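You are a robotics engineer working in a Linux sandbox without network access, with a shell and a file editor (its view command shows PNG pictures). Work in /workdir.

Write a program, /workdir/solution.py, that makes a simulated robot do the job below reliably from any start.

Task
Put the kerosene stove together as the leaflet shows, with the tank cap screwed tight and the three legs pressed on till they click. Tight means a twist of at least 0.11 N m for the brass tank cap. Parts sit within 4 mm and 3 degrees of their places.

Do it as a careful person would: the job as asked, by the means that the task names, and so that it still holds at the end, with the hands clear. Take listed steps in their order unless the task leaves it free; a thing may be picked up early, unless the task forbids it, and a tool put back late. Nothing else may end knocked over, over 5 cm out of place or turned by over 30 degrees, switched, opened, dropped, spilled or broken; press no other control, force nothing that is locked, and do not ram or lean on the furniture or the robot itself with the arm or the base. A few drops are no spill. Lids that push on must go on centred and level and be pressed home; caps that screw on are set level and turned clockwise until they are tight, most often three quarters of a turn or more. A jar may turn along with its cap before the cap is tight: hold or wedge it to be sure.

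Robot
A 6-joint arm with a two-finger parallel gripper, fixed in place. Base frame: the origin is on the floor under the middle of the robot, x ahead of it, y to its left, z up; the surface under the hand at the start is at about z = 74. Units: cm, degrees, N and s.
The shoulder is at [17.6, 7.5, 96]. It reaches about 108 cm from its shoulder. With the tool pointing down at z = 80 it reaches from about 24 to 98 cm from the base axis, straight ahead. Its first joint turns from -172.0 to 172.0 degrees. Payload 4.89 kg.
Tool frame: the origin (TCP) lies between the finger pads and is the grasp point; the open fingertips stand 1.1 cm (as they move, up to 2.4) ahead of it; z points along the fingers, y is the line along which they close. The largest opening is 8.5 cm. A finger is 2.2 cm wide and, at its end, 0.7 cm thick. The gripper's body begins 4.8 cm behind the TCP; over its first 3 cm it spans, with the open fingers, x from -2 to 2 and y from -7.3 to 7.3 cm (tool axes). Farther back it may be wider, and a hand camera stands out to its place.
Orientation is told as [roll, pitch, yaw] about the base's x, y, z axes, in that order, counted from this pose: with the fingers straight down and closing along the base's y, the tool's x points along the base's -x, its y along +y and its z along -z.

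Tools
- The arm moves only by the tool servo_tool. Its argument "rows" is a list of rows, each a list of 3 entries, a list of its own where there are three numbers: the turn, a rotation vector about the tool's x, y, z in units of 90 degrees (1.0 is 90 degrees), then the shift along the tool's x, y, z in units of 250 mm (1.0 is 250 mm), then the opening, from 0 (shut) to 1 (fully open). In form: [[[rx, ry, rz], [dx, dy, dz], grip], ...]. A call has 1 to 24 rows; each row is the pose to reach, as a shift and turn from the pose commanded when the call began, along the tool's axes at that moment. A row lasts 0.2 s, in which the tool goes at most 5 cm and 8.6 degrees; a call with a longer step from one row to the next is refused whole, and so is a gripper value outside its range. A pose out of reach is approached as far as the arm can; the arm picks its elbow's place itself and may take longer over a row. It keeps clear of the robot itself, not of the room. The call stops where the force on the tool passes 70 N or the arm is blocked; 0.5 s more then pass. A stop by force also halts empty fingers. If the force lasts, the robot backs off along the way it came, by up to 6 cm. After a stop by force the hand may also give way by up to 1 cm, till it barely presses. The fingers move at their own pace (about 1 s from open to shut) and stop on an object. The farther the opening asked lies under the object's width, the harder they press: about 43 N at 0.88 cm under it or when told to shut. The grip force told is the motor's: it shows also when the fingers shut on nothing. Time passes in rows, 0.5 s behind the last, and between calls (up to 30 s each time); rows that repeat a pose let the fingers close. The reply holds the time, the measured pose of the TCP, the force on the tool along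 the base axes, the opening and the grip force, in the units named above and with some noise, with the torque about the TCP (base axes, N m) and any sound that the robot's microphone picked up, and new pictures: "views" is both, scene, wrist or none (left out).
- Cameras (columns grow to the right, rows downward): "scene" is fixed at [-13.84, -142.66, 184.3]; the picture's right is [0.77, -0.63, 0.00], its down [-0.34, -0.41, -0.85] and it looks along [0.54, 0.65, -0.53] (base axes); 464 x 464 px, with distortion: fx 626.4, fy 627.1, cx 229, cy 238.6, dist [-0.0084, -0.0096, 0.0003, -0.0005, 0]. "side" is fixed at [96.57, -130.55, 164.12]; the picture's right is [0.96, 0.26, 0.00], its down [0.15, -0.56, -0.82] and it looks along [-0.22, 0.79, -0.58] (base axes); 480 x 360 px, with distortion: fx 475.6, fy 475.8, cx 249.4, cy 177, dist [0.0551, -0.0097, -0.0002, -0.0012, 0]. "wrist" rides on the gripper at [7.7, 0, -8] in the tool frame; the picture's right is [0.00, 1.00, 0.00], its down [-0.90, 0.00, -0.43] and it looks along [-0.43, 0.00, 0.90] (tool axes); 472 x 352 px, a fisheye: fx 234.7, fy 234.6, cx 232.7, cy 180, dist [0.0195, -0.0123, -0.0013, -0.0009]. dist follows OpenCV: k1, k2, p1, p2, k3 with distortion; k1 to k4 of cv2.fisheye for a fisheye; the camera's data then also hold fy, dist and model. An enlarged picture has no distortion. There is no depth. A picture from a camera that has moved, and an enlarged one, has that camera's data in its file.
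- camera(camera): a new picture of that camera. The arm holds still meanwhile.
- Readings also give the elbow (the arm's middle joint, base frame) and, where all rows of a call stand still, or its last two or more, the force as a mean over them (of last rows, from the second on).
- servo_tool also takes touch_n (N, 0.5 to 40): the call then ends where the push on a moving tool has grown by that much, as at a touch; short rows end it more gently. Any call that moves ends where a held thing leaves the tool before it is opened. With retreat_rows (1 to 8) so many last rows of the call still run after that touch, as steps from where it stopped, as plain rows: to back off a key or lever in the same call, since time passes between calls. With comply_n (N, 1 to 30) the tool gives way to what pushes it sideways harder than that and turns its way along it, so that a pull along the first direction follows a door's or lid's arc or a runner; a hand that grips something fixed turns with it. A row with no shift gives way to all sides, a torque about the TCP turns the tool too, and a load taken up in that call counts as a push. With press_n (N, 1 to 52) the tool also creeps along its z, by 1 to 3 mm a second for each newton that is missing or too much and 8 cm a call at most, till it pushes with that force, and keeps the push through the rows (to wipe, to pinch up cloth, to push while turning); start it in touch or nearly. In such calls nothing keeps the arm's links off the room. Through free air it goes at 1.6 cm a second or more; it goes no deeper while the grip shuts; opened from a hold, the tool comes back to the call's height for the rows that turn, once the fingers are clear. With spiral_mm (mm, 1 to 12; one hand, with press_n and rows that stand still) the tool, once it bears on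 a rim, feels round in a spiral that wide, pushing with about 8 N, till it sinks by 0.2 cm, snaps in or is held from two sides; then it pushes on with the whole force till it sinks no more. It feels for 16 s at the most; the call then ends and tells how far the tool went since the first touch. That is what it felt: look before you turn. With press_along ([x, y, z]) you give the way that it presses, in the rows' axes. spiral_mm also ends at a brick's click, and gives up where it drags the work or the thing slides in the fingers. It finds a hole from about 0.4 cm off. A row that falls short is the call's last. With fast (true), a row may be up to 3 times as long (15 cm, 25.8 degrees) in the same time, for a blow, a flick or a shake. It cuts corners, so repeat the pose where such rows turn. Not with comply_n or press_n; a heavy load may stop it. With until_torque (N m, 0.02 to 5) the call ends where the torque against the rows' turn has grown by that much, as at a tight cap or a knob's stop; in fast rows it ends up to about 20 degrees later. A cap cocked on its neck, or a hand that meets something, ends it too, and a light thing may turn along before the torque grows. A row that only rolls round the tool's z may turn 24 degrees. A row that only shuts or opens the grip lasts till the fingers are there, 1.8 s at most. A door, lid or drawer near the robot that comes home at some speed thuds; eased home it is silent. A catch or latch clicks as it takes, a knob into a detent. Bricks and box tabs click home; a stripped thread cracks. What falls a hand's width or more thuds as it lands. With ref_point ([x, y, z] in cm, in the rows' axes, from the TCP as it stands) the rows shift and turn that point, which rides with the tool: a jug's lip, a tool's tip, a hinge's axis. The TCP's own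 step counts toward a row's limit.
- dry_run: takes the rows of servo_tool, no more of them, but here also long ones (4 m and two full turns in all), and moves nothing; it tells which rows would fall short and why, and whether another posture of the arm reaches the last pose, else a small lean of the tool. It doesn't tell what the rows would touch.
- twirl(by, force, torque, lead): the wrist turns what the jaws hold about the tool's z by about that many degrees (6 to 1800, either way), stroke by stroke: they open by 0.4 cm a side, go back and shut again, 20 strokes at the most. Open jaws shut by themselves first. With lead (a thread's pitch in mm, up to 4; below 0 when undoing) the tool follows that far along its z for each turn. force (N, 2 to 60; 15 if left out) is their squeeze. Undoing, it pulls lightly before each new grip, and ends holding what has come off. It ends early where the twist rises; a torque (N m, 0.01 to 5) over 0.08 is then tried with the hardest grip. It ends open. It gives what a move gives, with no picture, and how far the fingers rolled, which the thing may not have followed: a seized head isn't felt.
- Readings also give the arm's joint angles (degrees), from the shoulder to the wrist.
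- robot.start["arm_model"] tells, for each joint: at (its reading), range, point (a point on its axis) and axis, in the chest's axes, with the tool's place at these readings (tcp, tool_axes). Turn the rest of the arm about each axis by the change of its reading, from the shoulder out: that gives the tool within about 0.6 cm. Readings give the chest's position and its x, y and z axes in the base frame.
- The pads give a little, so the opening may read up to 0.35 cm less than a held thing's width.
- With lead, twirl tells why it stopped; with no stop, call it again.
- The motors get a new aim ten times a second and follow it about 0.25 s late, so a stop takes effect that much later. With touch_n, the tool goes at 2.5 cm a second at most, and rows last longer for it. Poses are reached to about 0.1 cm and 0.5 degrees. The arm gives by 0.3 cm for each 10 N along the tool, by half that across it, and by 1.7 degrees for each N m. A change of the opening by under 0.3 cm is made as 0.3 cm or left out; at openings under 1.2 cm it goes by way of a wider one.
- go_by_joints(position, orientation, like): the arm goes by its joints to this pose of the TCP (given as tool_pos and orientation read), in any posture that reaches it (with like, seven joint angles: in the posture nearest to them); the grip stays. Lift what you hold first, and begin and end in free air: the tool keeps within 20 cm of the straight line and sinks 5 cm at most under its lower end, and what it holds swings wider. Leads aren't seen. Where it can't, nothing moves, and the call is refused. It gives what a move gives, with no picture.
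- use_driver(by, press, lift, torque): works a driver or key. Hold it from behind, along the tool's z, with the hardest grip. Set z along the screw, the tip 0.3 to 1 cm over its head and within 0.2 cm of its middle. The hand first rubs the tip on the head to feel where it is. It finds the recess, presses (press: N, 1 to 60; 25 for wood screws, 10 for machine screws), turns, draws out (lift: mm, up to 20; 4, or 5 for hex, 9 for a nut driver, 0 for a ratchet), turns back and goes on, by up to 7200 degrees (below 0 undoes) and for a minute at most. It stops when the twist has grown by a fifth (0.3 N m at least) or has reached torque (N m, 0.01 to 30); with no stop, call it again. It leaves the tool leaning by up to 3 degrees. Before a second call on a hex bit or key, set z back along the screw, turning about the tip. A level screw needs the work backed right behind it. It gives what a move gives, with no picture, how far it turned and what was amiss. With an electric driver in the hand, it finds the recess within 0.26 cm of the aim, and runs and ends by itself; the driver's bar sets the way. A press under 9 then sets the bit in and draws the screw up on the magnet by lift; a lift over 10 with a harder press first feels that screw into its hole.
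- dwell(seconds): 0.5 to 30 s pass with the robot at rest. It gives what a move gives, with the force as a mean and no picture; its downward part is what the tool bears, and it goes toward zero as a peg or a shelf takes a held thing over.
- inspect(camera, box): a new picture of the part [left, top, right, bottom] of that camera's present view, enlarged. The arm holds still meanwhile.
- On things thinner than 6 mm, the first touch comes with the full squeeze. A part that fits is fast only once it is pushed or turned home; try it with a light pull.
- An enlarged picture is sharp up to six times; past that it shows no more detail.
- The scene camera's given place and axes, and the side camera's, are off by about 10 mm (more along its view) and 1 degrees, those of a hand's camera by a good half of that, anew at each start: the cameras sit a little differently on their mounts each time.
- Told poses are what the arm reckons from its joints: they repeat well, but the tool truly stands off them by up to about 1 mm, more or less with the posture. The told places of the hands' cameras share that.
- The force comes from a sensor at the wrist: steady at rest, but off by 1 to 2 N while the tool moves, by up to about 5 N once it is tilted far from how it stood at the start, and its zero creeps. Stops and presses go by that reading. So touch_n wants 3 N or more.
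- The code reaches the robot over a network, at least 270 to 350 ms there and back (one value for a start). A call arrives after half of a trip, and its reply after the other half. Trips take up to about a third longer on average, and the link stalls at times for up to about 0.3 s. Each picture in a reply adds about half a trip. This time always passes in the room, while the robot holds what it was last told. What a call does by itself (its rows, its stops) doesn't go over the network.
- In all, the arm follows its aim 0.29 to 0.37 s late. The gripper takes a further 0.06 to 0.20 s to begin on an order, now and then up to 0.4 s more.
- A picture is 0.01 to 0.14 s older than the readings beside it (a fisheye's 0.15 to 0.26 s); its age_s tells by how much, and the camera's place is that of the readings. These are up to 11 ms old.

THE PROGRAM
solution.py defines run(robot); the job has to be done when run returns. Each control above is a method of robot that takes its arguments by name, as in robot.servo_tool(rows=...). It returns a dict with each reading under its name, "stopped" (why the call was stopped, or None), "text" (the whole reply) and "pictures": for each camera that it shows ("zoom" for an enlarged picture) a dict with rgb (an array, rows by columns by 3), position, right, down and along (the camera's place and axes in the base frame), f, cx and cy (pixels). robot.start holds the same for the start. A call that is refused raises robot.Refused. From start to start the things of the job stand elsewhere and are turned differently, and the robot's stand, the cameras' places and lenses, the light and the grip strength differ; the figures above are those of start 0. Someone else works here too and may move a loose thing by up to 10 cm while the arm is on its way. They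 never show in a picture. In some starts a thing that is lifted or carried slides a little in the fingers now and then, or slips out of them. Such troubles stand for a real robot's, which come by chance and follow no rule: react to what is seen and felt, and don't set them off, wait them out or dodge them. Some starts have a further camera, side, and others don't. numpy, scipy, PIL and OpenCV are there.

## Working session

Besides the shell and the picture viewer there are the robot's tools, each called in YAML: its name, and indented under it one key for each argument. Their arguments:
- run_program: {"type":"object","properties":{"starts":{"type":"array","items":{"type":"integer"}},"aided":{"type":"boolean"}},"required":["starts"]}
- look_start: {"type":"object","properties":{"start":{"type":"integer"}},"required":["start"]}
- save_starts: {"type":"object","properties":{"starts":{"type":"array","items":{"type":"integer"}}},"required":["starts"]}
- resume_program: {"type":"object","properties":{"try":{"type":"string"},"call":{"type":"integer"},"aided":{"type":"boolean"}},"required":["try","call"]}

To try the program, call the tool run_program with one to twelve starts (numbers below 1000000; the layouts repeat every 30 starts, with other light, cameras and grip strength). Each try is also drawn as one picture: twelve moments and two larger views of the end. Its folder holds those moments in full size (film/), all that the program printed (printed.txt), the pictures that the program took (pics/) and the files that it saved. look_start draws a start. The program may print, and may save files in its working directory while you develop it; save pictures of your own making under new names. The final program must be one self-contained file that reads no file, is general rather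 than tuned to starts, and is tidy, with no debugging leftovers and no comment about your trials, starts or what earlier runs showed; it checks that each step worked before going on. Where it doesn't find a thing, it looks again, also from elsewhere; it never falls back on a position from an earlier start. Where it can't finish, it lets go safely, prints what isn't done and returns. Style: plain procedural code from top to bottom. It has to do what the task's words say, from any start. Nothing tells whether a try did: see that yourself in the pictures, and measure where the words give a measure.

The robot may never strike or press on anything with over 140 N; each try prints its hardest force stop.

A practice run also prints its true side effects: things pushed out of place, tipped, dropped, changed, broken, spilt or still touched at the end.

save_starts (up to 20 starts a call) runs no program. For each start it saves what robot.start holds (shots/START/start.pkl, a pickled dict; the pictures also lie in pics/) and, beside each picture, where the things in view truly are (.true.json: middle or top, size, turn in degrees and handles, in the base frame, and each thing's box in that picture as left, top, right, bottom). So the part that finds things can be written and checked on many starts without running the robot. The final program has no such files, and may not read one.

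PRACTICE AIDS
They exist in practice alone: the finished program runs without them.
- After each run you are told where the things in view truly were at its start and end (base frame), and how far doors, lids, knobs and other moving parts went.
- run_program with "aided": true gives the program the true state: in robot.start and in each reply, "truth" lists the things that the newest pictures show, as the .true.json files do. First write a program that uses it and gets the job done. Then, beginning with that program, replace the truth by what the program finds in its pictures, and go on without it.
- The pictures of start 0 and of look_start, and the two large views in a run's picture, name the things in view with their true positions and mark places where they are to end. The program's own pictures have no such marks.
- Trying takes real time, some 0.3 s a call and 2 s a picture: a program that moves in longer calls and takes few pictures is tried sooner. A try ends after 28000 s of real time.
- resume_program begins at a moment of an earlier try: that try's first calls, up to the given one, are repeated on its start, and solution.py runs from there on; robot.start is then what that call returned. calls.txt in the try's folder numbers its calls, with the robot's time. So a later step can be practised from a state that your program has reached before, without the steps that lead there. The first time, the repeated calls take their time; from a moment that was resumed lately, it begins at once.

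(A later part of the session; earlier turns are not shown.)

```bash
cd /workdir/dev && wc -l core.py && sed -n 1,420p core.py
```

```text
1552 core.py
"""Puts the kerosene stove together, guided by the wrist camera and by touch.

Each part has a model of tubes, boxes and painted circles. Parts are found by colour and outline, and their poses are
measured by fitting the model's edges to the picture: on the table, in the fingers and on the stove.
Lengths are in cm, angles in degrees. A part's origin is the middle of its foot.
"""
from types import SimpleNamespace as Record

import cv2
import numpy as np
from scipy import ndimage
from scipy.spatial.transform import Rotation

TABLE = 74.0
TABLE_MIDDLE, TABLE_REACH = np.array([70.0, -5.0, TABLE]), (41, 75)
UP = np.array([0.0, 0.0, 1.0])
FINGERS_DOWN = np.diag([-1.0, 1.0, -1.0])
SHOULDER = np.array([6.0, 0.0, 96.0])
FULL_OPENING = 8.5
LONGEST_STRETCH = 80.3
OFFSETS = np.arange(-20, 20.1, 0.5)
LEGS = ['leg 1', 'leg 2', 'leg 3']
SLEEVES = ['narrow sleeve', 'wide sleeve', 'jacket']
ORDER = ['cap', 'narrow sleeve', 'spreader', 'wide sleeve', 'jacket', *LEGS, 'top ring', 'pan support']

state = Record()


class Retry(Exception):
    """The present step went wrong and has to begin again."""


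class Unfinished(Exception):
    """The job cannot go on."""


# ---------------------------------------------------------------- geometry

def rot(vector):
    return Rotation.from_rotvec(vector, degrees=True).as_matrix()


def rotvec(matrix):
    return Rotation.from_matrix(matrix).as_rotvec(degrees=True)


def spin(angle):
    return rot([0, 0, angle])


def heading(angle):
    return np.array([np.cos(np.radians(angle)), np.sin(np.radians(angle)), 0])


def wrap(angle, period=360):
    return (angle + period / 2) % period - period / 2


def length(vector):
    return float(np.linalg.norm(vector))


def bearing(point):
    return np.degrees(np.arctan2(point[1] - SHOULDER[1], point[0] - SHOULDER[0]))


def lean_of(direction, upright=UP):
    """The rotation vector that takes upright to direction."""
    axis = np.cross(upright, direction)
    return axis * np.degrees(np.arctan2(length(axis), upright @ direction)) / max(length(axis), 1e-9)


def yaw_of(axes):
    return np.degrees(np.arctan2(axes[1, 0] - axes[0, 1], axes[0, 0] + axes[1, 1]))


def tilt_of(thing):
    return length(lean_of(thing.axes[:, 2]))


def around(radius, angles):
    return [tuple(radius * heading(angle)[:2]) for angle in angles]


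def circle(radius, z, x=0, y=0):
    """Points on a level circle, and their outward directions."""
    count = int(min(10 + 22 * radius, 120))
    angles = (np.arange(count) + 0.5) * 2 * np.pi / count
    outward = np.c_[np.cos(angles), np.sin(angles), np.zeros(count)]
    return [x, y, z] + radius * outward, outward


# ---------------------------------------------------------------- models of the parts

def model(tubes=(), marks=(), boxes=(), bulk=(), **facts):
    """tubes and bulk: (inner, outer, low, high[, x, y]); marks: (radius, z[, x, y]); boxes: (middle, half sizes).

    Edge points carry their tangent and the normals of the two faces that meet there.
    """
    tubes, bulk = (np.array([(*tube, 0, 0)[:6] for tube in some]).reshape(-1, 6) for some in (tubes, [*tubes, *bulk]))
    edges = []
    for inner, outer, low, high, x, y in tubes:
        for radius, side in [(outer, 1), (inner, -1)] if inner else [(outer, 1)]:
            points, outward = circle(radius, low, x, y)
            tangents = np.cross(UP, outward)
            edges.append((points, tangents, side * outward, -UP))
            edges.append((points + (high - low) * UP, tangents, -UP if inner else outward, UP))
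    for mark in marks:
        points, outward = circle(*mark)
        edges.append((points, np.cross(UP, outward), UP, -UP))
    for middle, half in boxes:
        for axis in range(3):
            along, a, b = np.roll(np.diag(half), axis, 0)
            steps = np.linspace(-0.95, 0.95, int(5 * along.sum()) + 1)[:, None]
            for p, q in ((a, b), (a, -b), (-a, b), (-a, -b)):
                edges.append((middle + p + q + steps * along, along / along.sum(), p, q))
    return Record(tubes=tubes, bulk=bulk, edges=np.hstack([np.broadcast_arrays(*edge) for edge in edges]),
                  height=bulk[:, 3].max(), radius=(bulk[:, 1] + np.hypot(*bulk[:, 4:].T)).max(), **facts)


STUDS = around(10.8, (0, 120, 240))
NECK = around(10.4, [190])[0]
PEGS = [(x, 0, 1.4) for x in (-5.8, 0, 5.8)]

# period: the turn after which a part looks the same (0 if round). skin: circles (radius, z) that show its colour.
# rims: circles that show as edges from afar.
MODELS = {
    'tank': model(
        tubes=[(0, 12.48, 0, 4.5), (0, 6.83, 9.45, 10.2), (0, 1.0, 5, 7.3, *NECK)],
        marks=[(3.89, 10.15), (2.96, 10.2), (0.75, 7.65, *NECK)] + [(0.28, 6.55, *p) for p in STUDS]
        + [(0.28, 10.4, *p) for p in around(4.2, range(18, 360, 36))],
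        bulk=[(0, 2, 5, 8, *radius * heading(145)[:2]) for radius in (7, 9.5, 12)],
        period=360, colour='green', skin=[(10, 5), (11.7, 4)], rims=[(6.83, 10.2), (3.89, 10.2), (2.96, 10.2)]),
    'cap': model(
        tubes=[(0, 1.44, 0.05, 1.48)], marks=[(1.03, 0.05)],
        period=0, colour='brass', skin=[(0.4, 1.4), (1, 0.8)], rims=[(1.44, 1.4), (1.44, 0)]),
    'narrow sleeve': model(
        tubes=[(3.27, 3.58, 0, 6.6)],
        period=0, colour='brown', skin=[(3.4, 6.6), (3.4, 3)], rims=[(3.58, 6.6), (3.27, 6.6)]),
    'spreader': model(
        tubes=[(0, 3.67, 0.63, 0.8), (0, 0.68, 0.8, 2.05), (2.7, 3.0, 0, 0.63)],
        marks=[(0.26, 0.8, *p) for p in around(2.13, range(0, 360, 45))],
        period=45, colour='speck', skin=[(2.13, 0.8)], rims=[(3.67, 0.7)]),
    'wide sleeve': model(
        tubes=[(4.77, 5.08, 0, 8.2)],
        period=0, colour='grey', skin=[(4.9, 6), (4.9, 2)], rims=[(4.77, 8.2), (5, 0)]),
    'jacket': model(
        tubes=[(5.97, 6.28, 0, 9.8)],
        period=0, colour='blue', skin=[(6.1, 9), (6.1, 3)], rims=[(6.28, 9.8), (6.1, 0)]),
    'board': model(
        boxes=[([0, 0, 0.68], [8.48, 2.98, 0.68])], bulk=[(0, 3.6, 0, 1.4, x, 0) for x in (-6, -2, 2, 6)],
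        period=180, colour='wood', skin=[(1.2, 1.3), (2.5, 1.3), (5, 1.3), (8, 1.3)], rims=[]),
    'leg': model(
        tubes=[(0, 0.725, 0, 12.87), (0, 0.92, 12.87, 13.17), (0, 0.39, 13.17, 14.2)],
        period=0, colour=None, skin=[], rims=[(0.92, 13.17)]),
    'top ring': model(
        tubes=[(7.03, 12.2, 0, 0.3), (6.78, 7.03, 0, 1.7)], marks=[(0.565, 0.15, *p) for p in STUDS],
        period=120, colour='green', skin=[(8, 0.3), (11.5, 0.3)], rims=[(12.2, 0.3), (6.78, 0)]),
    'pan support': model(
        tubes=[(7.26, 7.95, 0, 0.53)], boxes=[([0, 0, 2.5], [9.3, 0.16, 0.66]), ([0, 0, 2.5], [0.16, 9.3, 0.66])],
        bulk=[(0, 9.3, 0, 3.2)],
        period=90, colour='black', skin=[(7.6, 0.4)], rims=[(7.95, 0.5), (7.26, 0)]),
    'leaflet': model(
        boxes=[([0, 0, 14.95], [0.1, 21, 14.85])],
        bulk=[(0, 1.6, z, z + 5, 0, y) for z in range(0, 30, 5) for y in range(-21, 22, 3)]),
}

# Lowest and highest (brightness, red / green, blue / green) with the table top taken as white,
# and the share of a part's skin that usually shows the colour.
COLOURS = {
    'green': ((0.1, 0, 0.3), (1.2, 0.7, 0.95), 0.85),
    'blue': ((0.05, 0, 1.3), (1.2, 1.1, 9), 0.85),
    'brass': ((0.25, 0.9, 0), (2, 1.8, 0.52), 0.85),
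    'wood': ((0.25, 1.28, 0.48), (1, 1.8, 0.8), 0.4),
    'brown': ((0.05, 1.1, 0.5), (0.8, 1.9, 0.95), 0.85),
    'grey': ((0.1, 0.88, 0.88), (0.8, 1.08, 1.17), 0.75),
    'speck': ((0, 0.8, 0.8), (0.8, 1.15, 1.25), 0.25),
    'black': ((0, 0.8, 0.65), (0.45, 1.25, 1.2), 0.8),
    'steel': ((0.1, 0.85, 0.85), (3, 1.12, 1.2), 0.8),
    'table': ((0.4, 0.9, 0.85), (3, 1.1, 1.15), 1),
}


def handling(wall, tip, width, approach, release, seat=None, lead=None, slack=None, steepest=142.5, retreat=7):
    """wall: radius of the wall that is pinched (0: gripped across the middle); tip: fingertips' height over the foot;
    width, approach, release: openings; seat: the foot's height over the table when fitted; lead: the height over the
    seat from which the part is lined up; slack: the height over the seat under which it has found its way in;
    steepest: the greatest angle between fingers and part; retreat: how far the hand draws back, along x, y and z.
    """
    return Record(wall=wall, tip=tip, width=width, approach=approach, release=release, seat=seat, lead=lead,
                  slack=slack, steepest=steepest, retreat=np.array(retreat))


HANDLING = {
    'cap': handling(0, 0.32, 2.88, 5.0, 5.0, 6.85, 3.5, 0.4),
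    'narrow sleeve': handling(0, 3.0, 7.16, 8.5, 8.5, 9.4, 2.5, 0.4),
    'spreader': handling(0, 1.03, 1.35, 4.0, 3.5, 15.4, 2.5, 0.4),
    'wide sleeve': handling(4.94, 6.85, 0.35, 2.4, 1.6, 9.4, 2.5, 0.4, steepest=52.5),
    'jacket': handling(6.14, 8.35, 0.35, 2.4, 1.6, 9.4, 2.5, 0.4, steepest=52.5),
    'leg': handling(0, 8.7, 1.6, 4.0, 4.0, 5.1, 4.5, 0.7),
    'top ring': handling(6.85, 0.55, 0.3, 1.8, 1.4, 18.2, 2.5, 0.8, steepest=52.5),
    'pan support': handling(0, 0.6, 2.69, 4.5, 4.0, 18.5, 2.5, 0.4, steepest=52.5),
}

# A flat part that has landed upside down is taken by its rim and stood on its edge, from where it tips upright.
# The pan support then leans on the fingers, and sinks as they draw away level.
OVERTURNED = {
    'spreader': handling(0, -0.5, 7.34, 8.5, 8.5, steepest=127.5),
    'pan support': handling(7.6, -0.45, 0.85, 3.0, 3.0, steepest=127.5, retreat=(16, 16, 0)),
}


def new_thing(name, pos, axes=np.eye(3)):
    kind = name.rstrip(' 123')
    return Record(name=name, kind=kind, model=MODELS[kind], handling=HANDLING.get(kind),
                  pos=np.array(pos, float), axes=axes, fitted=name == 'tank')


def others(name):
    return [thing for thing in state.things.values() if thing.name != name]


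def stove():
    return [thing for thing in state.things.values() if thing.fitted]


def corners_of(thing):
    """Points that span the room a thing takes."""
    rings = [circle(outer, z, x, y)[0][::3] for _, outer, low, high, x, y in thing.model.bulk for z in (low, high)]
    return thing.pos + np.vstack(rings) @ thing.axes.T


def middle_of(thing):
    return thing.pos + thing.axes[:, 2] * thing.model.bulk[0, 2:4].mean()


def pillars(thing):
    """Upright cylinders (x, y, radius, bottom, top) that cover a thing."""
    _, outer, low, high, x, y = thing.model.bulk.T
    middles = thing.pos + np.c_[x, y, (low + high) / 2] @ thing.axes.T
    slant = length(thing.axes[:2, 2])
    half = abs(thing.axes[2, 2]) * (high - low) / 2 + slant * outer
    return np.c_[middles[:, :2], outer + slant * (high - low) / 2, middles[:, 2] - half, middles[:, 2] + half]


def shift_things(things, shift, turn=np.eye(3), pivot=np.zeros(3)):
    for thing in things:
        thing.pos, thing.axes = pivot + turn @ (thing.pos - pivot) + shift, turn @ thing.axes


def variant(thing, shift=0, turn=np.eye(3)):
    """A copy of a thing, turned about its middle and shifted."""
    copy = new_thing(thing.name, thing.pos, thing.axes)
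    shift_things([copy], shift, turn, middle_of(thing))
    return copy


def upended(thing):
    return variant(thing, turn=rot(180 * thing.axes[:, 0]))


def settled(thing, tilt):
    """A copy of a thing that rests on the table with this tilt."""
    lean = lean_of(thing.axes[:, 2] + 1e-5 * thing.axes[:, 0])
    copy = variant(thing, turn=rot(lean * (tilt / length(lean) - 1)))
    return variant(copy, (TABLE - corners_of(copy)[:, 2].min()) * UP)


# ---------------------------------------------------------------- pictures

def make_view(picture):
    left, _, right = np.linalg.svd(np.array([picture['right'], picture['down'], picture['along']]).T)
    return Record(image=cv2.GaussianBlur(picture['rgb'].astype(np.float32), (0, 0), 0.7),
                  place=np.array(picture['position'], float), axes=left @ right,
                  focal=np.array([picture['f'], picture.get('fy', picture['f'])]),
                  middle=np.array([picture['cx'], picture['cy']]),
                  fisheye=picture['dist'] if picture.get('model') == 'fisheye' else None,
                  hand_pos=state.pos, hand_axes=state.axes, opening=state.reply['opening'], tints={})


def eye_of(view):
    """The camera's place, corrected by how it was found to sit on its mount."""
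    return view.place + view.axes @ state.mount[:3]


def project(view, points):
    local = (points - eye_of(view)) @ (view.axes @ rot(state.mount[3:]))
    if view.fisheye is None:
        scale = 1 / np.maximum(local[..., 2], 0.5)
    else:
        off_axis = np.hypot(local[..., 0], local[..., 1]) + 1e-9
        angle = np.minimum(np.arctan2(off_axis, local[..., 2]), 1.3)
        scale = angle * np.polyval([*view.fisheye[::-1], 1], angle ** 2) / off_axis
    return local[..., :2] * scale[..., None] * view.focal + view.middle


def sample(image, pixels):
    """The image's values at a list or a grid of pixels; zero outside it."""
    values = cv2.remap(image, pixels.astype(np.float32).reshape(len(pixels), -1, 2), None, cv2.INTER_LINEAR)
    return values.reshape(pixels.shape[:-1] + image.shape[2:])


def fingertip(opening):
    """How far the fingertips stand ahead of the TCP."""
    return 2.43 - 1.29 * (opening / FULL_OPENING) ** 2


def cover(mask, view, points):
    pixels = np.clip(project(view, points), -3000, 3000).round().astype(np.int32)
    cv2.fillConvexPoly(mask, cv2.convexHull(pixels), 0)


def clear_mask(view):
    """One where the picture shows the room, zero on the gripper and outside the lens."""
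    mask = np.ones(view.image.shape[:2], np.uint8)
    if view.fisheye is not None:
        mask = cv2.circle(0 * mask, [int(c) for c in view.middle], int(1.03 * view.focal[0]), 1, -1)
    gap, tip = view.opening / 2, fingertip(view.opening)
    finger = 1.1, [(gap + 0.1, tip - 0.2), (gap + 0.7, tip - 0.2), (gap + 0.1, tip - 5), (gap + 2, tip - 5)]
    linkage = 1.5, [(gap + 0.5, tip - 4.8), (gap + 2.8, tip - 4.6), (7.3, -6), (7.3, -9), (gap / 3 + 0.6, -7)]
    palm = 3.6, [(0, -6.3), (5, -6.3), (0, -10), (5, -10)]
    for side in (1, -1):
        for depth, profile in (finger, linkage, palm):
            points = np.array([(x, side * y, z) for y, z in profile for x in (-depth, depth)])
            cover(mask, view, view.hand_pos + points @ view.hand_axes.T)
    return cv2.erode(mask, np.ones((5, 5), np.uint8), borderValue=0)


def hidden(points, eye, thing, margin):
    """Which points lie behind the thing's tubes, grown by margin. A thing's own points take a margin below zero."""
    start, end = (points - thing.pos) @ thing.axes, (eye - thing.pos) @ thing.axes
    ray = (end - start)[:, None]
    inner, outer, low, high = thing.model.tubes[:, :4].T
    flat = start[:, None, :2] - thing.model.tubes[:, 4:]
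    levels = (np.array([low - margin, high + margin])[:, None] - start[:, 2:]) / (ray[..., 2] + 1e-9)
    first, last = np.clip(np.sort(levels, 0), 0, 1)
    nearest = np.clip(-(flat * ray[..., :2]).sum(2) / ((ray[..., :2] ** 2).sum(2) + 1e-9), first, last)
    radii = np.linalg.norm(flat + np.array([nearest, first, last])[..., None] * ray[..., :2], axis=3)
    crossed = (last > first) & (radii[0] < outer + margin) & (radii.max(0) > inner - margin)
    sunk_in = (first == 0) & (radii[1] < outer + margin) & (radii[1] > inner - margin)
    return (crossed & ~(sunk_in & (margin < 0))).any(1)


def in_sight(points, view, mask, things):
    """Which points are covered neither by the gripper nor by these things."""
    seen = sample(mask, project(view, points)) > 0
    for other in things:
        seen &= ~hidden(points, eye_of(view), other, 0.1)
    return seen


def tint(view, colour):
    """One where the picture has this colour. A speck is a small dark spot on a bright ground."""
    if colour not in view.tints:
        pixels = view.image[::4, ::4].reshape(-1, 3)
        pale = pixels[(pixels.min(1) > 0.65 * pixels.max(1)) & (pixels.max(1) > 70)]
        rgb = view.image / (np.median(pale, 0) if len(pale) > 50 else 170) + 0.02
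        brightness = rgb.mean(2)
        if colour == 'speck':
            ground = cv2.morphologyEx(brightness, cv2.MORPH_CLOSE, np.ones((11, 11)))
            brightness = np.where(ground > 0.55, brightness / ground, 1)
        traits = np.dstack([brightness, rgb[..., 0] / rgb[..., 1], rgb[..., 2] / rgb[..., 1]])
        low, high, _ = COLOURS[colour]
        view.tints[colour] = ((traits >= low) & (traits <= high)).all(2).astype(np.float32)
    return view.tints[colour]


# ---------------------------------------------------------------- fitting models to pictures

def outline(thing, view, mask):
    """The visible edge points of a thing, and their tangents."""
    eye = (eye_of(view) - thing.pos) @ thing.axes
    points, tangents, face, other_face = thing.model.edges
    on_contour = (face * (eye - points)).sum(1) * (other_face * (eye - points)).sum(1) < 0
    points, tangents = [points[on_contour]], [tangents[on_contour]]
    for _, outer, low, high, x, y in thing.model.tubes:
        dx, dy = eye[:2] - (x, y)
        if np.hypot(dx, dy) > 1.05 * outer and high - low > 0.9:
            heights = np.arange(low + 0.2, high - 0.1, 0.3)[:, None]
            for side in (1, -1):
                angle = np.arctan2(dy, dx) + side * np.arccos(outer / np.hypot(dx, dy))
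                points.append([x + outer * np.cos(angle), y + outer * np.sin(angle), 0] + heights * UP)
                tangents.append(np.ones_like(heights) * UP)
    points, tangents = thing.pos + np.vstack(points) @ thing.axes.T, np.vstack(tangents) @ thing.axes.T
    seen = in_sight(points, view, mask, others(thing.name)) & ~hidden(points, eye_of(view), thing, -0.03)
    return points[seen], tangents[seen]


def evidence(things, view):
    """Looks across the things' outlines for edges in the picture.

    For each outline point: its place, the pixels it moves across the outline per cm of shift, and for each of OFFSETS
    the strength and the exact offset of the edge that lies there.
    """
    mask = clear_mask(view)
    points, tangents = (np.vstack(part) for part in zip(*(outline(thing, view, mask) for thing in things)))
    if not len(points):
        return points, points, np.zeros((0, len(OFFSETS))), np.zeros((0, len(OFFSETS)))
    pixels = project(view, points)
    along = project(view, points + 0.01 * tangents) - pixels
    along /= np.linalg.norm(along, axis=1, keepdims=True) + 1e-12
    across = along[:, ::-1] * [1, -1]
    pull = np.stack([100 * ((project(view, points + 0.01 * unit) - pixels) * across).sum(1) for unit in np.eye(3)], 1)
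    line = pixels[:, None] + OFFSETS[:, None] * across[:, None]
    a, b, c, d = (sample(view.image, line + 0.72 * (i * across + j * along)[:, None]) for i in (1, -1) for j in (1, -1))
    step, drift = np.linalg.norm(a + b - c - d, axis=2) / 2, np.linalg.norm(a - b + c - d, axis=2) / 2
    contrast = step / ((a + b + c + d).mean(2) / 4 + 40)
    before, after = np.roll(step, 1, 1), np.roll(step, -1, 1)
    peak = (step > before) & (step >= after) & (sample(mask, line) > 0) & (np.abs(OFFSETS) < OFFSETS[-1])
    strength = peak * contrast ** 2 / (contrast ** 2 + 0.12 ** 2) * (step ** 2 / (step ** 2 + drift ** 2 + 1e-6)) ** 3
    where = OFFSETS + peak * 0.25 * (before - after) / np.minimum(before + after - 2 * step, -1e-6)
    return points, pull, strength, where


def blurred(table, width):
    bell = np.exp(-0.5 * (OFFSETS[np.abs(OFFSETS) < 3 * width] / width) ** 2)
    return ndimage.correlate1d(table, bell, axis=1, mode='constant')


def support(things, views):
```

```bash
cd /workdir/dev && sed -n 420,860p core.py
```

```text
def support(things, views):
    """The share of the things' visible outline that lies on edges in the pictures."""
    strength = np.vstack([evidence(things, view)[2] for view in views])
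    return float(np.minimum(strength @ np.exp(-0.5 * OFFSETS ** 2), 1).sum() / (len(strength) + 5))


def fit(things, views, spread, pivot=None, frame=np.eye(3), mount_spread=(0,) * 6):
    """Moves the things as one body till their outlines lie on the pictures' edges, and returns their support.

    spread tells how far off they may be: three shifts and three turns about pivot, in the axes of frame.
    mount_spread tells the same for the camera on its mount. Many guesses are refined at once and the best is kept.
    """
    spread = np.r_[spread, mount_spread].astype(float)
    poses, mount = [(thing.pos, thing.axes) for thing in things], state.mount
    pivot = things[0].pos if pivot is None else pivot
    best = np.zeros(12)
    for count, scatter, widths in ((100, 1, (3, 3, 2, 2, 1.4, 1.4, 1, 1)), (20, 0.2, (2, 1.4, 1.4, 1, 1, 0.8, 0.8)),
                                   (1, 0, (0.8,) * 4)):
        rows = []
        for view in views:
            points, pull, strength, where = evidence(things, view)
            slopes = np.c_[pull @ frame, np.radians(np.cross(points - pivot, pull)) @ frame,
                           -pull @ view.axes, -np.radians(np.cross(points - eye_of(view), pull)) @ view.axes]
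            rows.append((slopes * spread, strength, where))
        slopes, strength, where = (np.vstack(part) for part in zip(*rows))
        if len(slopes) < 12:
            return 0.0
        guesses = best + scatter * np.random.default_rng(0).normal(size=(count, 12)) * (spread > 0)
        guesses[0] = best
        each = np.arange(len(slopes))
        products = (slopes[:, :, None] * slopes[:, None]).reshape(-1, 144)
        for width in widths:
            moved = (guesses - best) @ slopes.T
            cells = np.clip(np.round(2 * (moved - OFFSETS[0])).astype(int), 0, len(OFFSETS) - 1)
            near = blurred(strength, width)[each, cells] * (np.abs(moved) < OFFSETS[-1])
            wanted = blurred(strength * where, width)[each, cells] / (near + 1e-9) + slopes @ best
            weights = near / (near + 0.3) / width ** 2
            merits = np.minimum(near, 1).sum(1) - (guesses ** 2).sum(1)
            normal = (weights @ products).reshape(-1, 12, 12) + np.eye(12)
            guesses = np.linalg.solve(normal, ((weights * wanted) @ slopes)[..., None])[..., 0]
        best = guesses[np.argmax(merits)]
        change = best * spread
        for thing, (thing.pos, thing.axes) in zip(things, poses):
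            shift_things([thing], frame @ change[:3], rot(frame @ change[3:6]), pivot)
        state.mount = mount + change[6:]
    return support(things, views)


def scan_yaw(things, views, period):
    """Turns the things about the first one's axis to the angle that suits the pictures best."""
    count = int(max(9, period / 2.5))
    step, merits = things[0].axes[:, 2] * period / count, []
    for _ in range(count):
        merits.append(support(things, views))
        shift_things(things, 0, rot(step), things[0].pos)
    shift_things(things, 0, rot(step * (np.argmax(merits) - count)), things[0].pos)


def colour_share(points, views, colour, covers):
    """How much of the colour the points show where nothing covers them, as a share of what is usual."""
    hits = np.concatenate([
        sample(tint(view, colour), project(view, points))[in_sight(points, view, clear_mask(view), covers)]
        for view in views])
    return (hits.sum() + 0.5) / (len(hits) * COLOURS[colour][2] + 1)


def colour_of(thing):
    """Bare steel shows its usual shade and pattern only while the part stands upright."""
    return 'steel' if thing.model.colour in ('grey', 'speck') and thing.name in state.handled else thing.model.colour


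def gleam(view, spine, steps):
    """Where a steel rod through these points is brighter along its middle than at both flanks, sampled at steps."""
    side = np.cross(spine[..., -1:, :] - spine[..., :1, :], eye_of(view) - spine)
    side /= np.linalg.norm(side, axis=-1, keepdims=True)
    shades = np.array([sample(view.image, project(view, spine + step * side)).sum(-1) for step in steps])
    third = len(steps) // 3
    flanks = np.maximum(shades[:third].min(0), shades[-third:].min(0))
    return (shades[third:-third].max(0) > 1.15 * flanks) & (shades.min(0) > 0)


def is_fallen_leg(thing):
    return thing.kind == 'leg' and tilt_of(thing) > 45


def has_its_colour(thing, views):
    if is_fallen_leg(thing):
        spine = thing.pos + np.arange(0.5, 12.6, 0.5)[:, None] * thing.axes[:, 2]
        seen = [in_sight(spine, view, clear_mask(view), others(thing.name)) for view in views]
        hits = np.concatenate([gleam(view, spine, np.linspace(-1.4, 1.4, 9))[some] for view, some in zip(views, seen)])
        return hits.sum() > 0.7 * len(hits) + 1
    if not thing.model.skin:
        return True
    points = thing.pos + np.vstack([circle(*ring)[0] for ring in thing.model.skin]) @ thing.axes.T
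    return colour_share(points, views, colour_of(thing), others(thing.name)) > 0.55


# ---------------------------------------------------------------- searching pictures for parts that stand on the table

def likely_places(name, form, views, middle, reach):
    """Up to four places, within reach of middle and at its height, where the pictures show this colour and rims."""
    cell = 0.35
    halo = [(3.1, 0.8)] if form.colour == 'speck' else [(max(form.skin + form.rims)[0] + 2, form.skin[0][1])]
    half = int((halo[0][0] + 1) / cell) + 2
    xs, ys = (cell * np.arange(-int(r / cell) - half, int(r / cell) + half + 1) for r in reach)
    grid = np.dstack(np.broadcast_arrays(xs[:, None], ys, 0)) + middle
    dx, dy = cell * np.mgrid[-half:half + 1, -half:half + 1]
    twice = 2 * np.arctan2(dy, dx)
    sums, totals = np.zeros((2, 3, *grid.shape[:2]))
    for view in views:
        mask = clear_mask(view)
        for other in others(name):
            if other.model.tubes.size and other.pos[2] + other.model.height > middle[2]:
                cover(mask, view, corners_of(other))
        nearness = 1 / (1 + (np.linalg.norm(grid - eye_of(view), axis=2).astype(np.float32) / 48) ** 6)
        planes = {z: project(view, grid + z * UP) for z in {z for _, z in form.skin + form.rims}}
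        for index, rings in enumerate((form.skin, halo, form.rims)):
            for radius, z in rings:
                weights = sample(mask, planes[z]) * nearness
                ring = np.exp(-0.5 * ((np.hypot(dx, dy) - radius) / 0.25) ** 2)
                ring /= ring.sum()
                totals[index] += cv2.filter2D(weights, -1, ring)
                if rings is form.rims:
                    gx, gy = np.gradient(np.log(sample(view.image, planes[z]) + 40), axis=(0, 1))
                    weights /= (gx * gx + gy * gy).sum(2) + 0.01
                    sums[index] += cv2.filter2D(weights * (gx * gx - gy * gy).sum(2), -1, ring * np.cos(twice))
                    sums[index] += cv2.filter2D(weights * (2 * gx * gy).sum(2), -1, ring * np.sin(twice))
                else:
                    sums[index] += cv2.filter2D(weights * sample(tint(view, form.colour), planes[z]), -1, ring)
    inside, outside, edged = (sums / (totals + [[[0.3]], [[0.05]], [[0.3]]]))[:, half:-half, half:-half]
    merit = np.maximum(inside - 0.7 * outside, 0) * (np.maximum(edged, 0) if form.rims else 1)
    peaks = np.argwhere((merit == ndimage.maximum_filter(merit, 11)) & (merit > 0.01))
    return [grid[tuple(peak + half)] for peak in sorted(peaks, key=lambda peak: -merit[tuple(peak)])[:4]]


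def best_views(point, views, count):
    probes = point + np.array([(0, 0, 0), (5, 0, 0), (-5, 0, 0), (0, 5, 0), (0, -5, 0), (0, 0, 6)])
    merits = [sample(clear_mask(view), project(view, probes)).mean() ** 2 / length(point - eye_of(view))
              for view in views]
    return [views[index] for index in np.argsort(merits)[::-1][:count]]


def on_free_table(thing, views):
    """Whether bare table top lies round the thing."""
    if any(other.name == 'tank' and length((other.pos - thing.pos)[:2]) < 12 for other in others(thing.name)):
        return False
    surround = circle(thing.model.radius + 3, TABLE, *thing.pos[:2])[0]
    return colour_share(surround, views, 'table', [thing, *others(thing.name)]) > 0.6


def with_its_legs(thing):
    """The thing and, if it is the board, the legs that are still on its pegs."""
    pegs = state.pegged.items() if thing.name == 'board' else ()
    return [thing] + [new_thing(name, thing.pos + thing.axes @ peg) for name, peg in pegs]


def search(name, views, middle=TABLE_MIDDLE, reach=TABLE_REACH, height_spread=0.0):
    """The best match for a thing that stands on the table, or None."""
    found = []
    for place in likely_places(name, MODELS[name], views, np.r_[middle[:2], TABLE], reach):
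        thing, near = new_thing(name, place), best_views(place, views, 2)
        if not (has_its_colour(thing, near) and on_free_table(thing, near)):
            continue
        if thing.model.period:
            if thing.model.tubes.size:
                fit([thing], near, [0.3, 0.3, height_spread, 0, 0, 0])
            scan_yaw([thing], near[:1], thing.model.period)
        if name in state.things and (state.things[name].axes.T @ thing.axes)[0, 0] < 0 and name == 'board':
            thing.axes = thing.axes @ spin(180)
        thing.support = fit(with_its_legs(thing), near, [0.4, 0.4, height_spread, 0, 0, 3])
        if thing.support > 0.33 and has_its_colour(thing, near):
            found.append(thing)
        if thing.support > 0.55:
            break
    return max(found, key=lambda thing: thing.support, default=None)


# ---------------------------------------------------------------- searching pictures for parts in any pose

def edge_map(view, known):
    """Each pixel's edge as a vector at twice the edge's angle; zero on the gripper and on what is known already."""
    mask = clear_mask(view)
    for point in project(view, np.vstack([outline(thing, view, mask)[0] for thing in known])):
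        cv2.circle(mask, [int(c) for c in point.round()], 2, 0, -1)
    for x, y, radius, bottom, top in np.vstack([pillars(thing) for thing in known]):
        if radius < 2.1:
            cover(mask, view, np.vstack([circle(radius, z, x, y)[0] for z in (bottom, top)]))
    down, right = np.gradient(np.log(view.image + 40), axis=(0, 1))
    edges = -((right + 1j * down) ** 2).sum(2)
    edges *= mask / (np.abs(edges) + 0.004)
    return cv2.GaussianBlur(np.dstack([edges.real, edges.imag]), (0, 0), 1.2)


def resting_heights(thing, places, axes, known):
    """The heights at which a part in these poses would lie on the table or on the known things."""
    corners = corners_of(new_thing(thing.name, (0, 0, 0)))
    corners = corners[::len(corners) // 40 + 1] @ axes.transpose(0, 2, 1)
    ground, origin = np.full((600, 600), TABLE, np.float32), np.array([150, 300])
    for x, y, radius, _, top in sorted((row for other in known for row in pillars(other)), key=lambda row: row[4]):
        cv2.circle(ground, [int(c) for c in origin + (2 * x + 0.5, 2 * y + 0.5)], int(2 * radius), top, -1)
    return (sample(ground, origin + 2 * (places[:, None, :2] + corners[..., :2])) - corners[..., 2]).max(1)


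def pose_merits(thing, places, axes, views):
    """How well a part's sides, rims and colour agree with the pictures in each of many poses."""
    form, colour = thing.model, colour_of(thing)
    _, outer, low, high = form.tubes[0, :4]
    rims, skin = (np.reshape([(*p, z) for radius, z in rings for p in around(radius, range(0, 360, 30))], (-1, 3))
                  @ axes.transpose(0, 2, 1) + places[:, None] for rings in (form.rims, form.skin))
    spine = places[:, None] + np.linspace(low, high, 12)[:, None] * axes[:, None, :, 2]
    edged, outlined, tinted, seen = np.zeros((4, len(places)))
    for view in views:
        side = np.cross(axes[..., 2], eye_of(view) - places)[:, None]
        side *= outer / np.linalg.norm(side, axis=2, keepdims=True)
        pixels = project(view, np.hstack([spine + side, spine - side, rims]))
        steps = np.gradient((pixels @ [1, 1j]).reshape(len(places), -1, 12), axis=2).reshape(len(places), -1)
        edged += (sample(view.edges, pixels) @ [1, -1j] * steps ** 2 / (np.abs(steps) + 1e-6)).real.sum(1)
        outlined += (np.abs(steps) * (0.3 + 0.7 * sample(view.clear, pixels))).sum(1)
        if form.skin:
            pixels = project(view, skin)
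            tinted += sample(tint(view, colour) * view.clear, pixels).sum(1)
            seen += sample(view.clear, pixels).sum(1) * COLOURS[colour][2]
        else:
            # A standing leg shows no gleam from above.
            clear, stands = sample(view.clear, project(view, spine)), axes[:, 2, 2:] > 0.998
            tinted += ((gleam(view, spine, (-0.85, -0.25, 0, 0.25, 0.85)) | stands) * clear).sum(1)
            seen += clear.sum(1) * 0.7
    can_rest = np.abs(axes[:, 2, 2]) >= 0.5 * (thing.kind in OVERTURNED)
    return can_rest * edged / (outlined + 1) * np.minimum(tinted / (seen + 5), 1)


def likely_poses(thing, views, middle, reach):
    """Up to three poses, within reach of middle, in which a part may stand, lean or lie. The best comes first."""
    known, random = others(thing.name), np.random.default_rng(len(views))
    for view in views:
        view.edges, view.clear = edge_map(view, known), clear_mask(view).astype(np.float32)
    lying = 60 if thing.kind == 'leg' else 15 if thing.kind in SLEEVES else 3
    tilts = [0] * 10 + [90] * lying + list(range(5, 90, 5))
    batches = [(thing.pos[None], thing.axes[None], [9])]
    for _ in range(int(np.prod(reach) / 40) + 1):
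        angles = np.c_[random.uniform(0, 360, 6000), random.choice(tilts, 6000)]
        axes = Rotation.from_euler('ZY', angles, degrees=True).as_matrix()
        places = middle + random.uniform(-1, 1, (len(axes), 3)) * [*reach, 0] - thing.model.height / 2 * axes[..., 2]
        places[:, 2] = resting_heights(thing, places, axes, known)
        batches.append((places, axes, pose_merits(thing, places, axes, views)))
    places, axes, merits = (np.concatenate(part) for part in zip(*batches))
    places, axes = (some[np.argsort(-merits)[:500]] for some in (places, axes))
    merits = np.zeros(len(places))
    for step in np.r_[0, np.geomspace(1, 0.25, 60)]:
        new_axes = rot(random.normal(0, 5 * step, places.shape)) @ axes
        tried = places + random.normal(0, 0.7 * step, places.shape) + thing.model.height / 2 * (axes - new_axes)[..., 2]
        tried[:, 2] = np.clip(tried[:, 2], *(resting_heights(thing, tried, new_axes, under) for under in ([], known)))
        new_merits = pose_merits(thing, tried, new_axes, views)
        better = new_merits > merits
        places[better], axes[better], merits[better] = tried[better], new_axes[better], new_merits[better]
    guesses = []
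    for index in np.argsort(-merits)[:(merits > max(0.12, 0.6 * merits.max())).sum()]:
        guess = new_thing(thing.name, places[index], axes[index])
        if all(length(middle_of(guess) - middle_of(other)) > 5 for other in guesses):
            guesses.append(guess)
    return guesses[:3]


def best_fit(guesses, views, spread):
    """Fits each guess, and returns the one that explains the most edges."""
    gains = [(fit([guess], views, spread, middle_of(guess)) - 0.2)
             * sum(len(outline(guess, view, clear_mask(view))[0]) for view in views) for guess in guesses]
    return guesses[np.argmax(gains)]


def best_pose(guess, views, close_views):
    """Settles a rough guess: whether the part rests on the table or on something, and which way round it is."""
    resting, results = [settled(guess, 90 * (tilt_of(guess) > 60))], []
    if guess.kind == 'cap':
        resting = [settled(guess, 0)] + [variant(settled(guess, 90), turn=spin(yaw)) for yaw in range(-90, 90, 15)]
    if guess.kind in OVERTURNED:
        resting = [settled(guess, 0), settled(guess, 180)]
    if guess.kind == 'leg' and not is_fallen_leg(guess):
        resting += [variant(resting[0], MODELS['board'].height * UP)]
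    if guess.kind == 'spreader':
        resting += [variant(settled(guess, 157), turn=spin(yaw)) for yaw in range(0, 360, 20)]
    for starts, spread in ((resting, [0.3, 0.3, 0, 0, 0, 3]), ([variant(guess)], [0.3, 0.3, 0.3, 3, 3, 2])):
        best, shifts = best_fit(starts, views, spread), [0]
        along = best.axes[:, 2]
        if best.model.period:
            scan_yaw([best], views, best.model.period)
        if best.kind == 'leg' and tilt_of(best) > 20:
            aside = np.cross(along, UP) / length(along[:2])
            best = best_fit([variant(best, aside * step) for step in (0, 0.4, -0.4, 0.8, -0.8)], close_views, spread)
            shifts = np.arange(-3.5, 3.6, 0.5)
        # The ends of a lying cap look alike from above, so it keeps the direction that was guessed.
        ends_show = best.kind == 'spreader' or best.kind == 'cap' and abs(along[2]) > 0.5 or len(shifts) > 1
        ends = (best, upended(best)) if ends_show else (best,)
        results.append(best_fit([variant(end, along * shift) for end in ends for shift in shifts], close_views, spread))
    resting, free = results
    differs = abs(resting.axes[:, 2] @ free.axes[:, 2]) < 0.998 or middle_of(free)[2] > middle_of(resting)[2] + 2
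    return free if differs and support([free], close_views) > support([resting], close_views) + 0.1 else resting


# ---------------------------------------------------------------- moving the arm

def tool_axes(yaw, lean=(0, 0, 0)):
    return rot(lean) @ spin(yaw) @ FINGERS_DOWN


def yaw_and_lean(pos, axes):
    """The tool's yaw, counted through the middle of the wrist's range at pos, followed by its lean."""
    lean, middle = lean_of(-axes[:, 2]), bearing(pos) - 12
    return np.r_[middle + wrap(yaw_of(rot(-lean) @ axes @ FINGERS_DOWN) - middle), lean]


def stretch(pos, axes):
    """The distance that the upper arm and the forearm have to span for this pose."""
    wrist = pos - 24.2 * axes[:, 2] - SHOULDER
    sideways = heading(np.degrees(np.arctan2(wrist[1], wrist[0]) - np.arcsin(13.4 / max(length(wrist[:2]), 14))) + 90)
    link = np.cross(sideways, axes[:, 2])
    return length(wrist - 13.4 * sideways + 10 * link / length(link))


def hand_balls(opening):
    """Balls (x, y, z in the tool frame, radius) that cover the fingers, the gripper, the camera and the wrist."""
    gap = opening / 2
    finger = ((gap + 0.2, 1.6, 0.9), (gap + 0.4, 0, 1.1), (gap + 1.5, -3, 1.8), (gap / 2 + 3.8, -6, 2))
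    return np.array([(0, side * y, z, radius) for y, z, radius in finger for side in (1, -1)]
                    + [(0, 0, -8, 4), (0, 0, -13, 4.5), (0, 0, -18, 4.5), (8.7, 0, -9.5, 2.6), (-5.5, 0, -12, 3)])


def note(reply):
    """Takes in the readings of a reply. A held thing follows the hand."""
    state.reply = reply
    state.pos = np.array(reply['tool_pos'], float)
    state.axes = Rotation.from_euler('xyz', reply['orientation'], degrees=True).as_matrix() @ FINGERS_DOWN
    state.clicked |= any(sound in str(reply.get('heard')) for sound in ('snap', 'click'))
    if state.held:
        offset, turn = state.in_hand
        state.held.pos, state.held.axes = state.pos + state.axes @ offset, state.axes @ turn
    return reply


def aim_at_present_pose():
    state.aim, state.aim_axes = state.pos, state.axes


def check_hold():
    thing = state.held
    if thing and ('left the tool' in str(state.reply['stopped']) or state.reply['opening'] < 0.4 * thing.handling.width):
        state.held = None
        raise Retry(f'the {thing.name} left the fingers')


def follow(stations, step=4.5, turn=7.5, wait=0, **options):
    """Moves the tool through stations (place, yaw and lean); returns why it stopped on the way, or None."""
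    stations = np.vstack([np.r_[state.aim, yaw_and_lean(state.aim, state.aim_axes)], stations])
    changes = np.diff(stations, axis=0)
    distances = np.linalg.norm(changes[:, :3], axis=1)
    swings = np.abs(changes[:, 3]) + np.linalg.norm(changes[:, 4:], axis=1)
    times = np.r_[0, np.cumsum(np.maximum(distances / step, swings / turn) + 1e-6)]
    ticks = np.r_[np.linspace(0, 1, int(np.ceil(times[-1])) + 1)[1:], [1] * wait] * times[-1]
    points = np.transpose([np.interp(ticks, times, column) for column in stations.T])
    path = [(point[:3], tool_axes(point[3], point[4:])) for point in points]
    per_call = int(min(22, 170 // turn))
    for index in range(0, len(path), per_call):
        poses, frame = path[index:index + per_call], state.aim_axes.T
        rows = [[list(rotvec(frame @ a) / 90), list(frame @ (p - state.aim) / 25), state.opening / FULL_OPENING]
                for p, a in poses]
        stopped = note(state.robot.servo_tool(rows=rows, **options))['stopped']
        state.aim, state.aim_axes = poses[-1]
        if stopped or 'press_n' in options:
            state.aim = state.aim + (state.pos - state.aim) @ state.axes[:, 2] * state.axes[:, 2]
        astray = length(state.pos - state.aim) > 0.3 or length(rotvec(state.axes.T @ state.aim_axes)) > 1.5
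        if astray or 'spiral_mm' in options:
            aim_at_present_pose()
        check_hold()
        if stopped:
            return stopped
        if astray and len(path) > index + per_call:
            return follow(points[index + per_call:], step, turn, **options)
    if distances.sum() > 8:
        state.aim = state.aim + 0.3 * (state.pos - state.aim)
        state.aim_axes = state.aim_axes @ rot(0.3 * rotvec(state.aim_axes.T @ state.axes))
    return None


def move(pos=None, axes=None, opening=None, **options):
    """Moves the tool in a straight line; what is not given stays as it is."""
    pos = state.aim if pos is None else pos
    state.opening = state.opening if opening is None else opening
    return follow(np.r_[pos, yaw_and_lean(pos, state.aim_axes if axes is None else axes)], **options)


def set_opening(opening):
    move(opening=opening, wait=1)


def height_to_pass(thing, goal):
    """The height of a thing's top. The tall leaflet counts only as far as the way to goal comes near it."""
    if thing.name != 'leaflet':
        return corners_of(thing)[:, 2].max()
    steps = pillars(thing)
    gaps = np.linalg.norm(np.linspace(state.aim, goal)[:, None, :2] - steps[:, :2], axis=2) - steps[:, 2]
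    return (steps[:, 4] - 1.5 * np.maximum(gaps - 6, 0)).max()


def safe_height(goal):
    """A height of the TCP at which the fingers, and what they hold, pass over everything on the way to goal."""
    name = state.held.name if state.held else None
    top = max([TABLE + 16] + [height_to_pass(thing, goal) for thing in others(name)])
    hang = state.pos[2] - corners_of(state.held)[:, 2].min() if state.held else 0
    return top + 2.5 + max(hang, 2.5)


def travel(pos, axes, opening=None):
    """Goes to a pose, but no lower than the safe height, over the top of everything."""
    height, step = safe_height(pos), 2.5 if state.held else 4.5
    stopped = None
    if state.aim[2] < height - 0.3:
        back = -state.aim_axes[:, 2]
        way = back if back[2] > 0.5 and stretch(np.r_[state.aim[:2], height], state.aim_axes) > LONGEST_STRETCH else UP
        stopped = move(state.aim + way * (height - state.aim[2]) / way[2], step=step)
    if stopped or move(np.r_[pos[:2], max(pos[2], height)], axes, opening, step=step):
        move(state.aim + 4 * UP, step=1.5)
        raise Retry('the arm was stopped on its way')


def look():
    return make_view(state.robot.camera(camera='wrist')['pictures']['wrist'])


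def look_closer(view, point, radius):
    middle, size = project(view, point), view.image.shape[1::-1]
    half = radius * view.focal[0] / length(point - eye_of(view))
    box = [int(edge) for edge in np.r_[np.maximum(middle - half, 0), np.minimum(middle + half, size)]]
    return make_view(state.robot.inspect(camera='wrist', box=box)['pictures']['zoom'])


def look_at(point, turn=0, distance=32, pitch=0):
    """A picture of a point from above, with the hand turned by so much from its natural yaw."""
    yaw = bearing(point) + turn
    for outward in range(0, 65, 5):
        axes = tool_axes(yaw, pitch * heading(yaw + 90) - outward * heading(bearing(point) + 90))
        sight = axes @ [-0.26, 0, 0.966]
```

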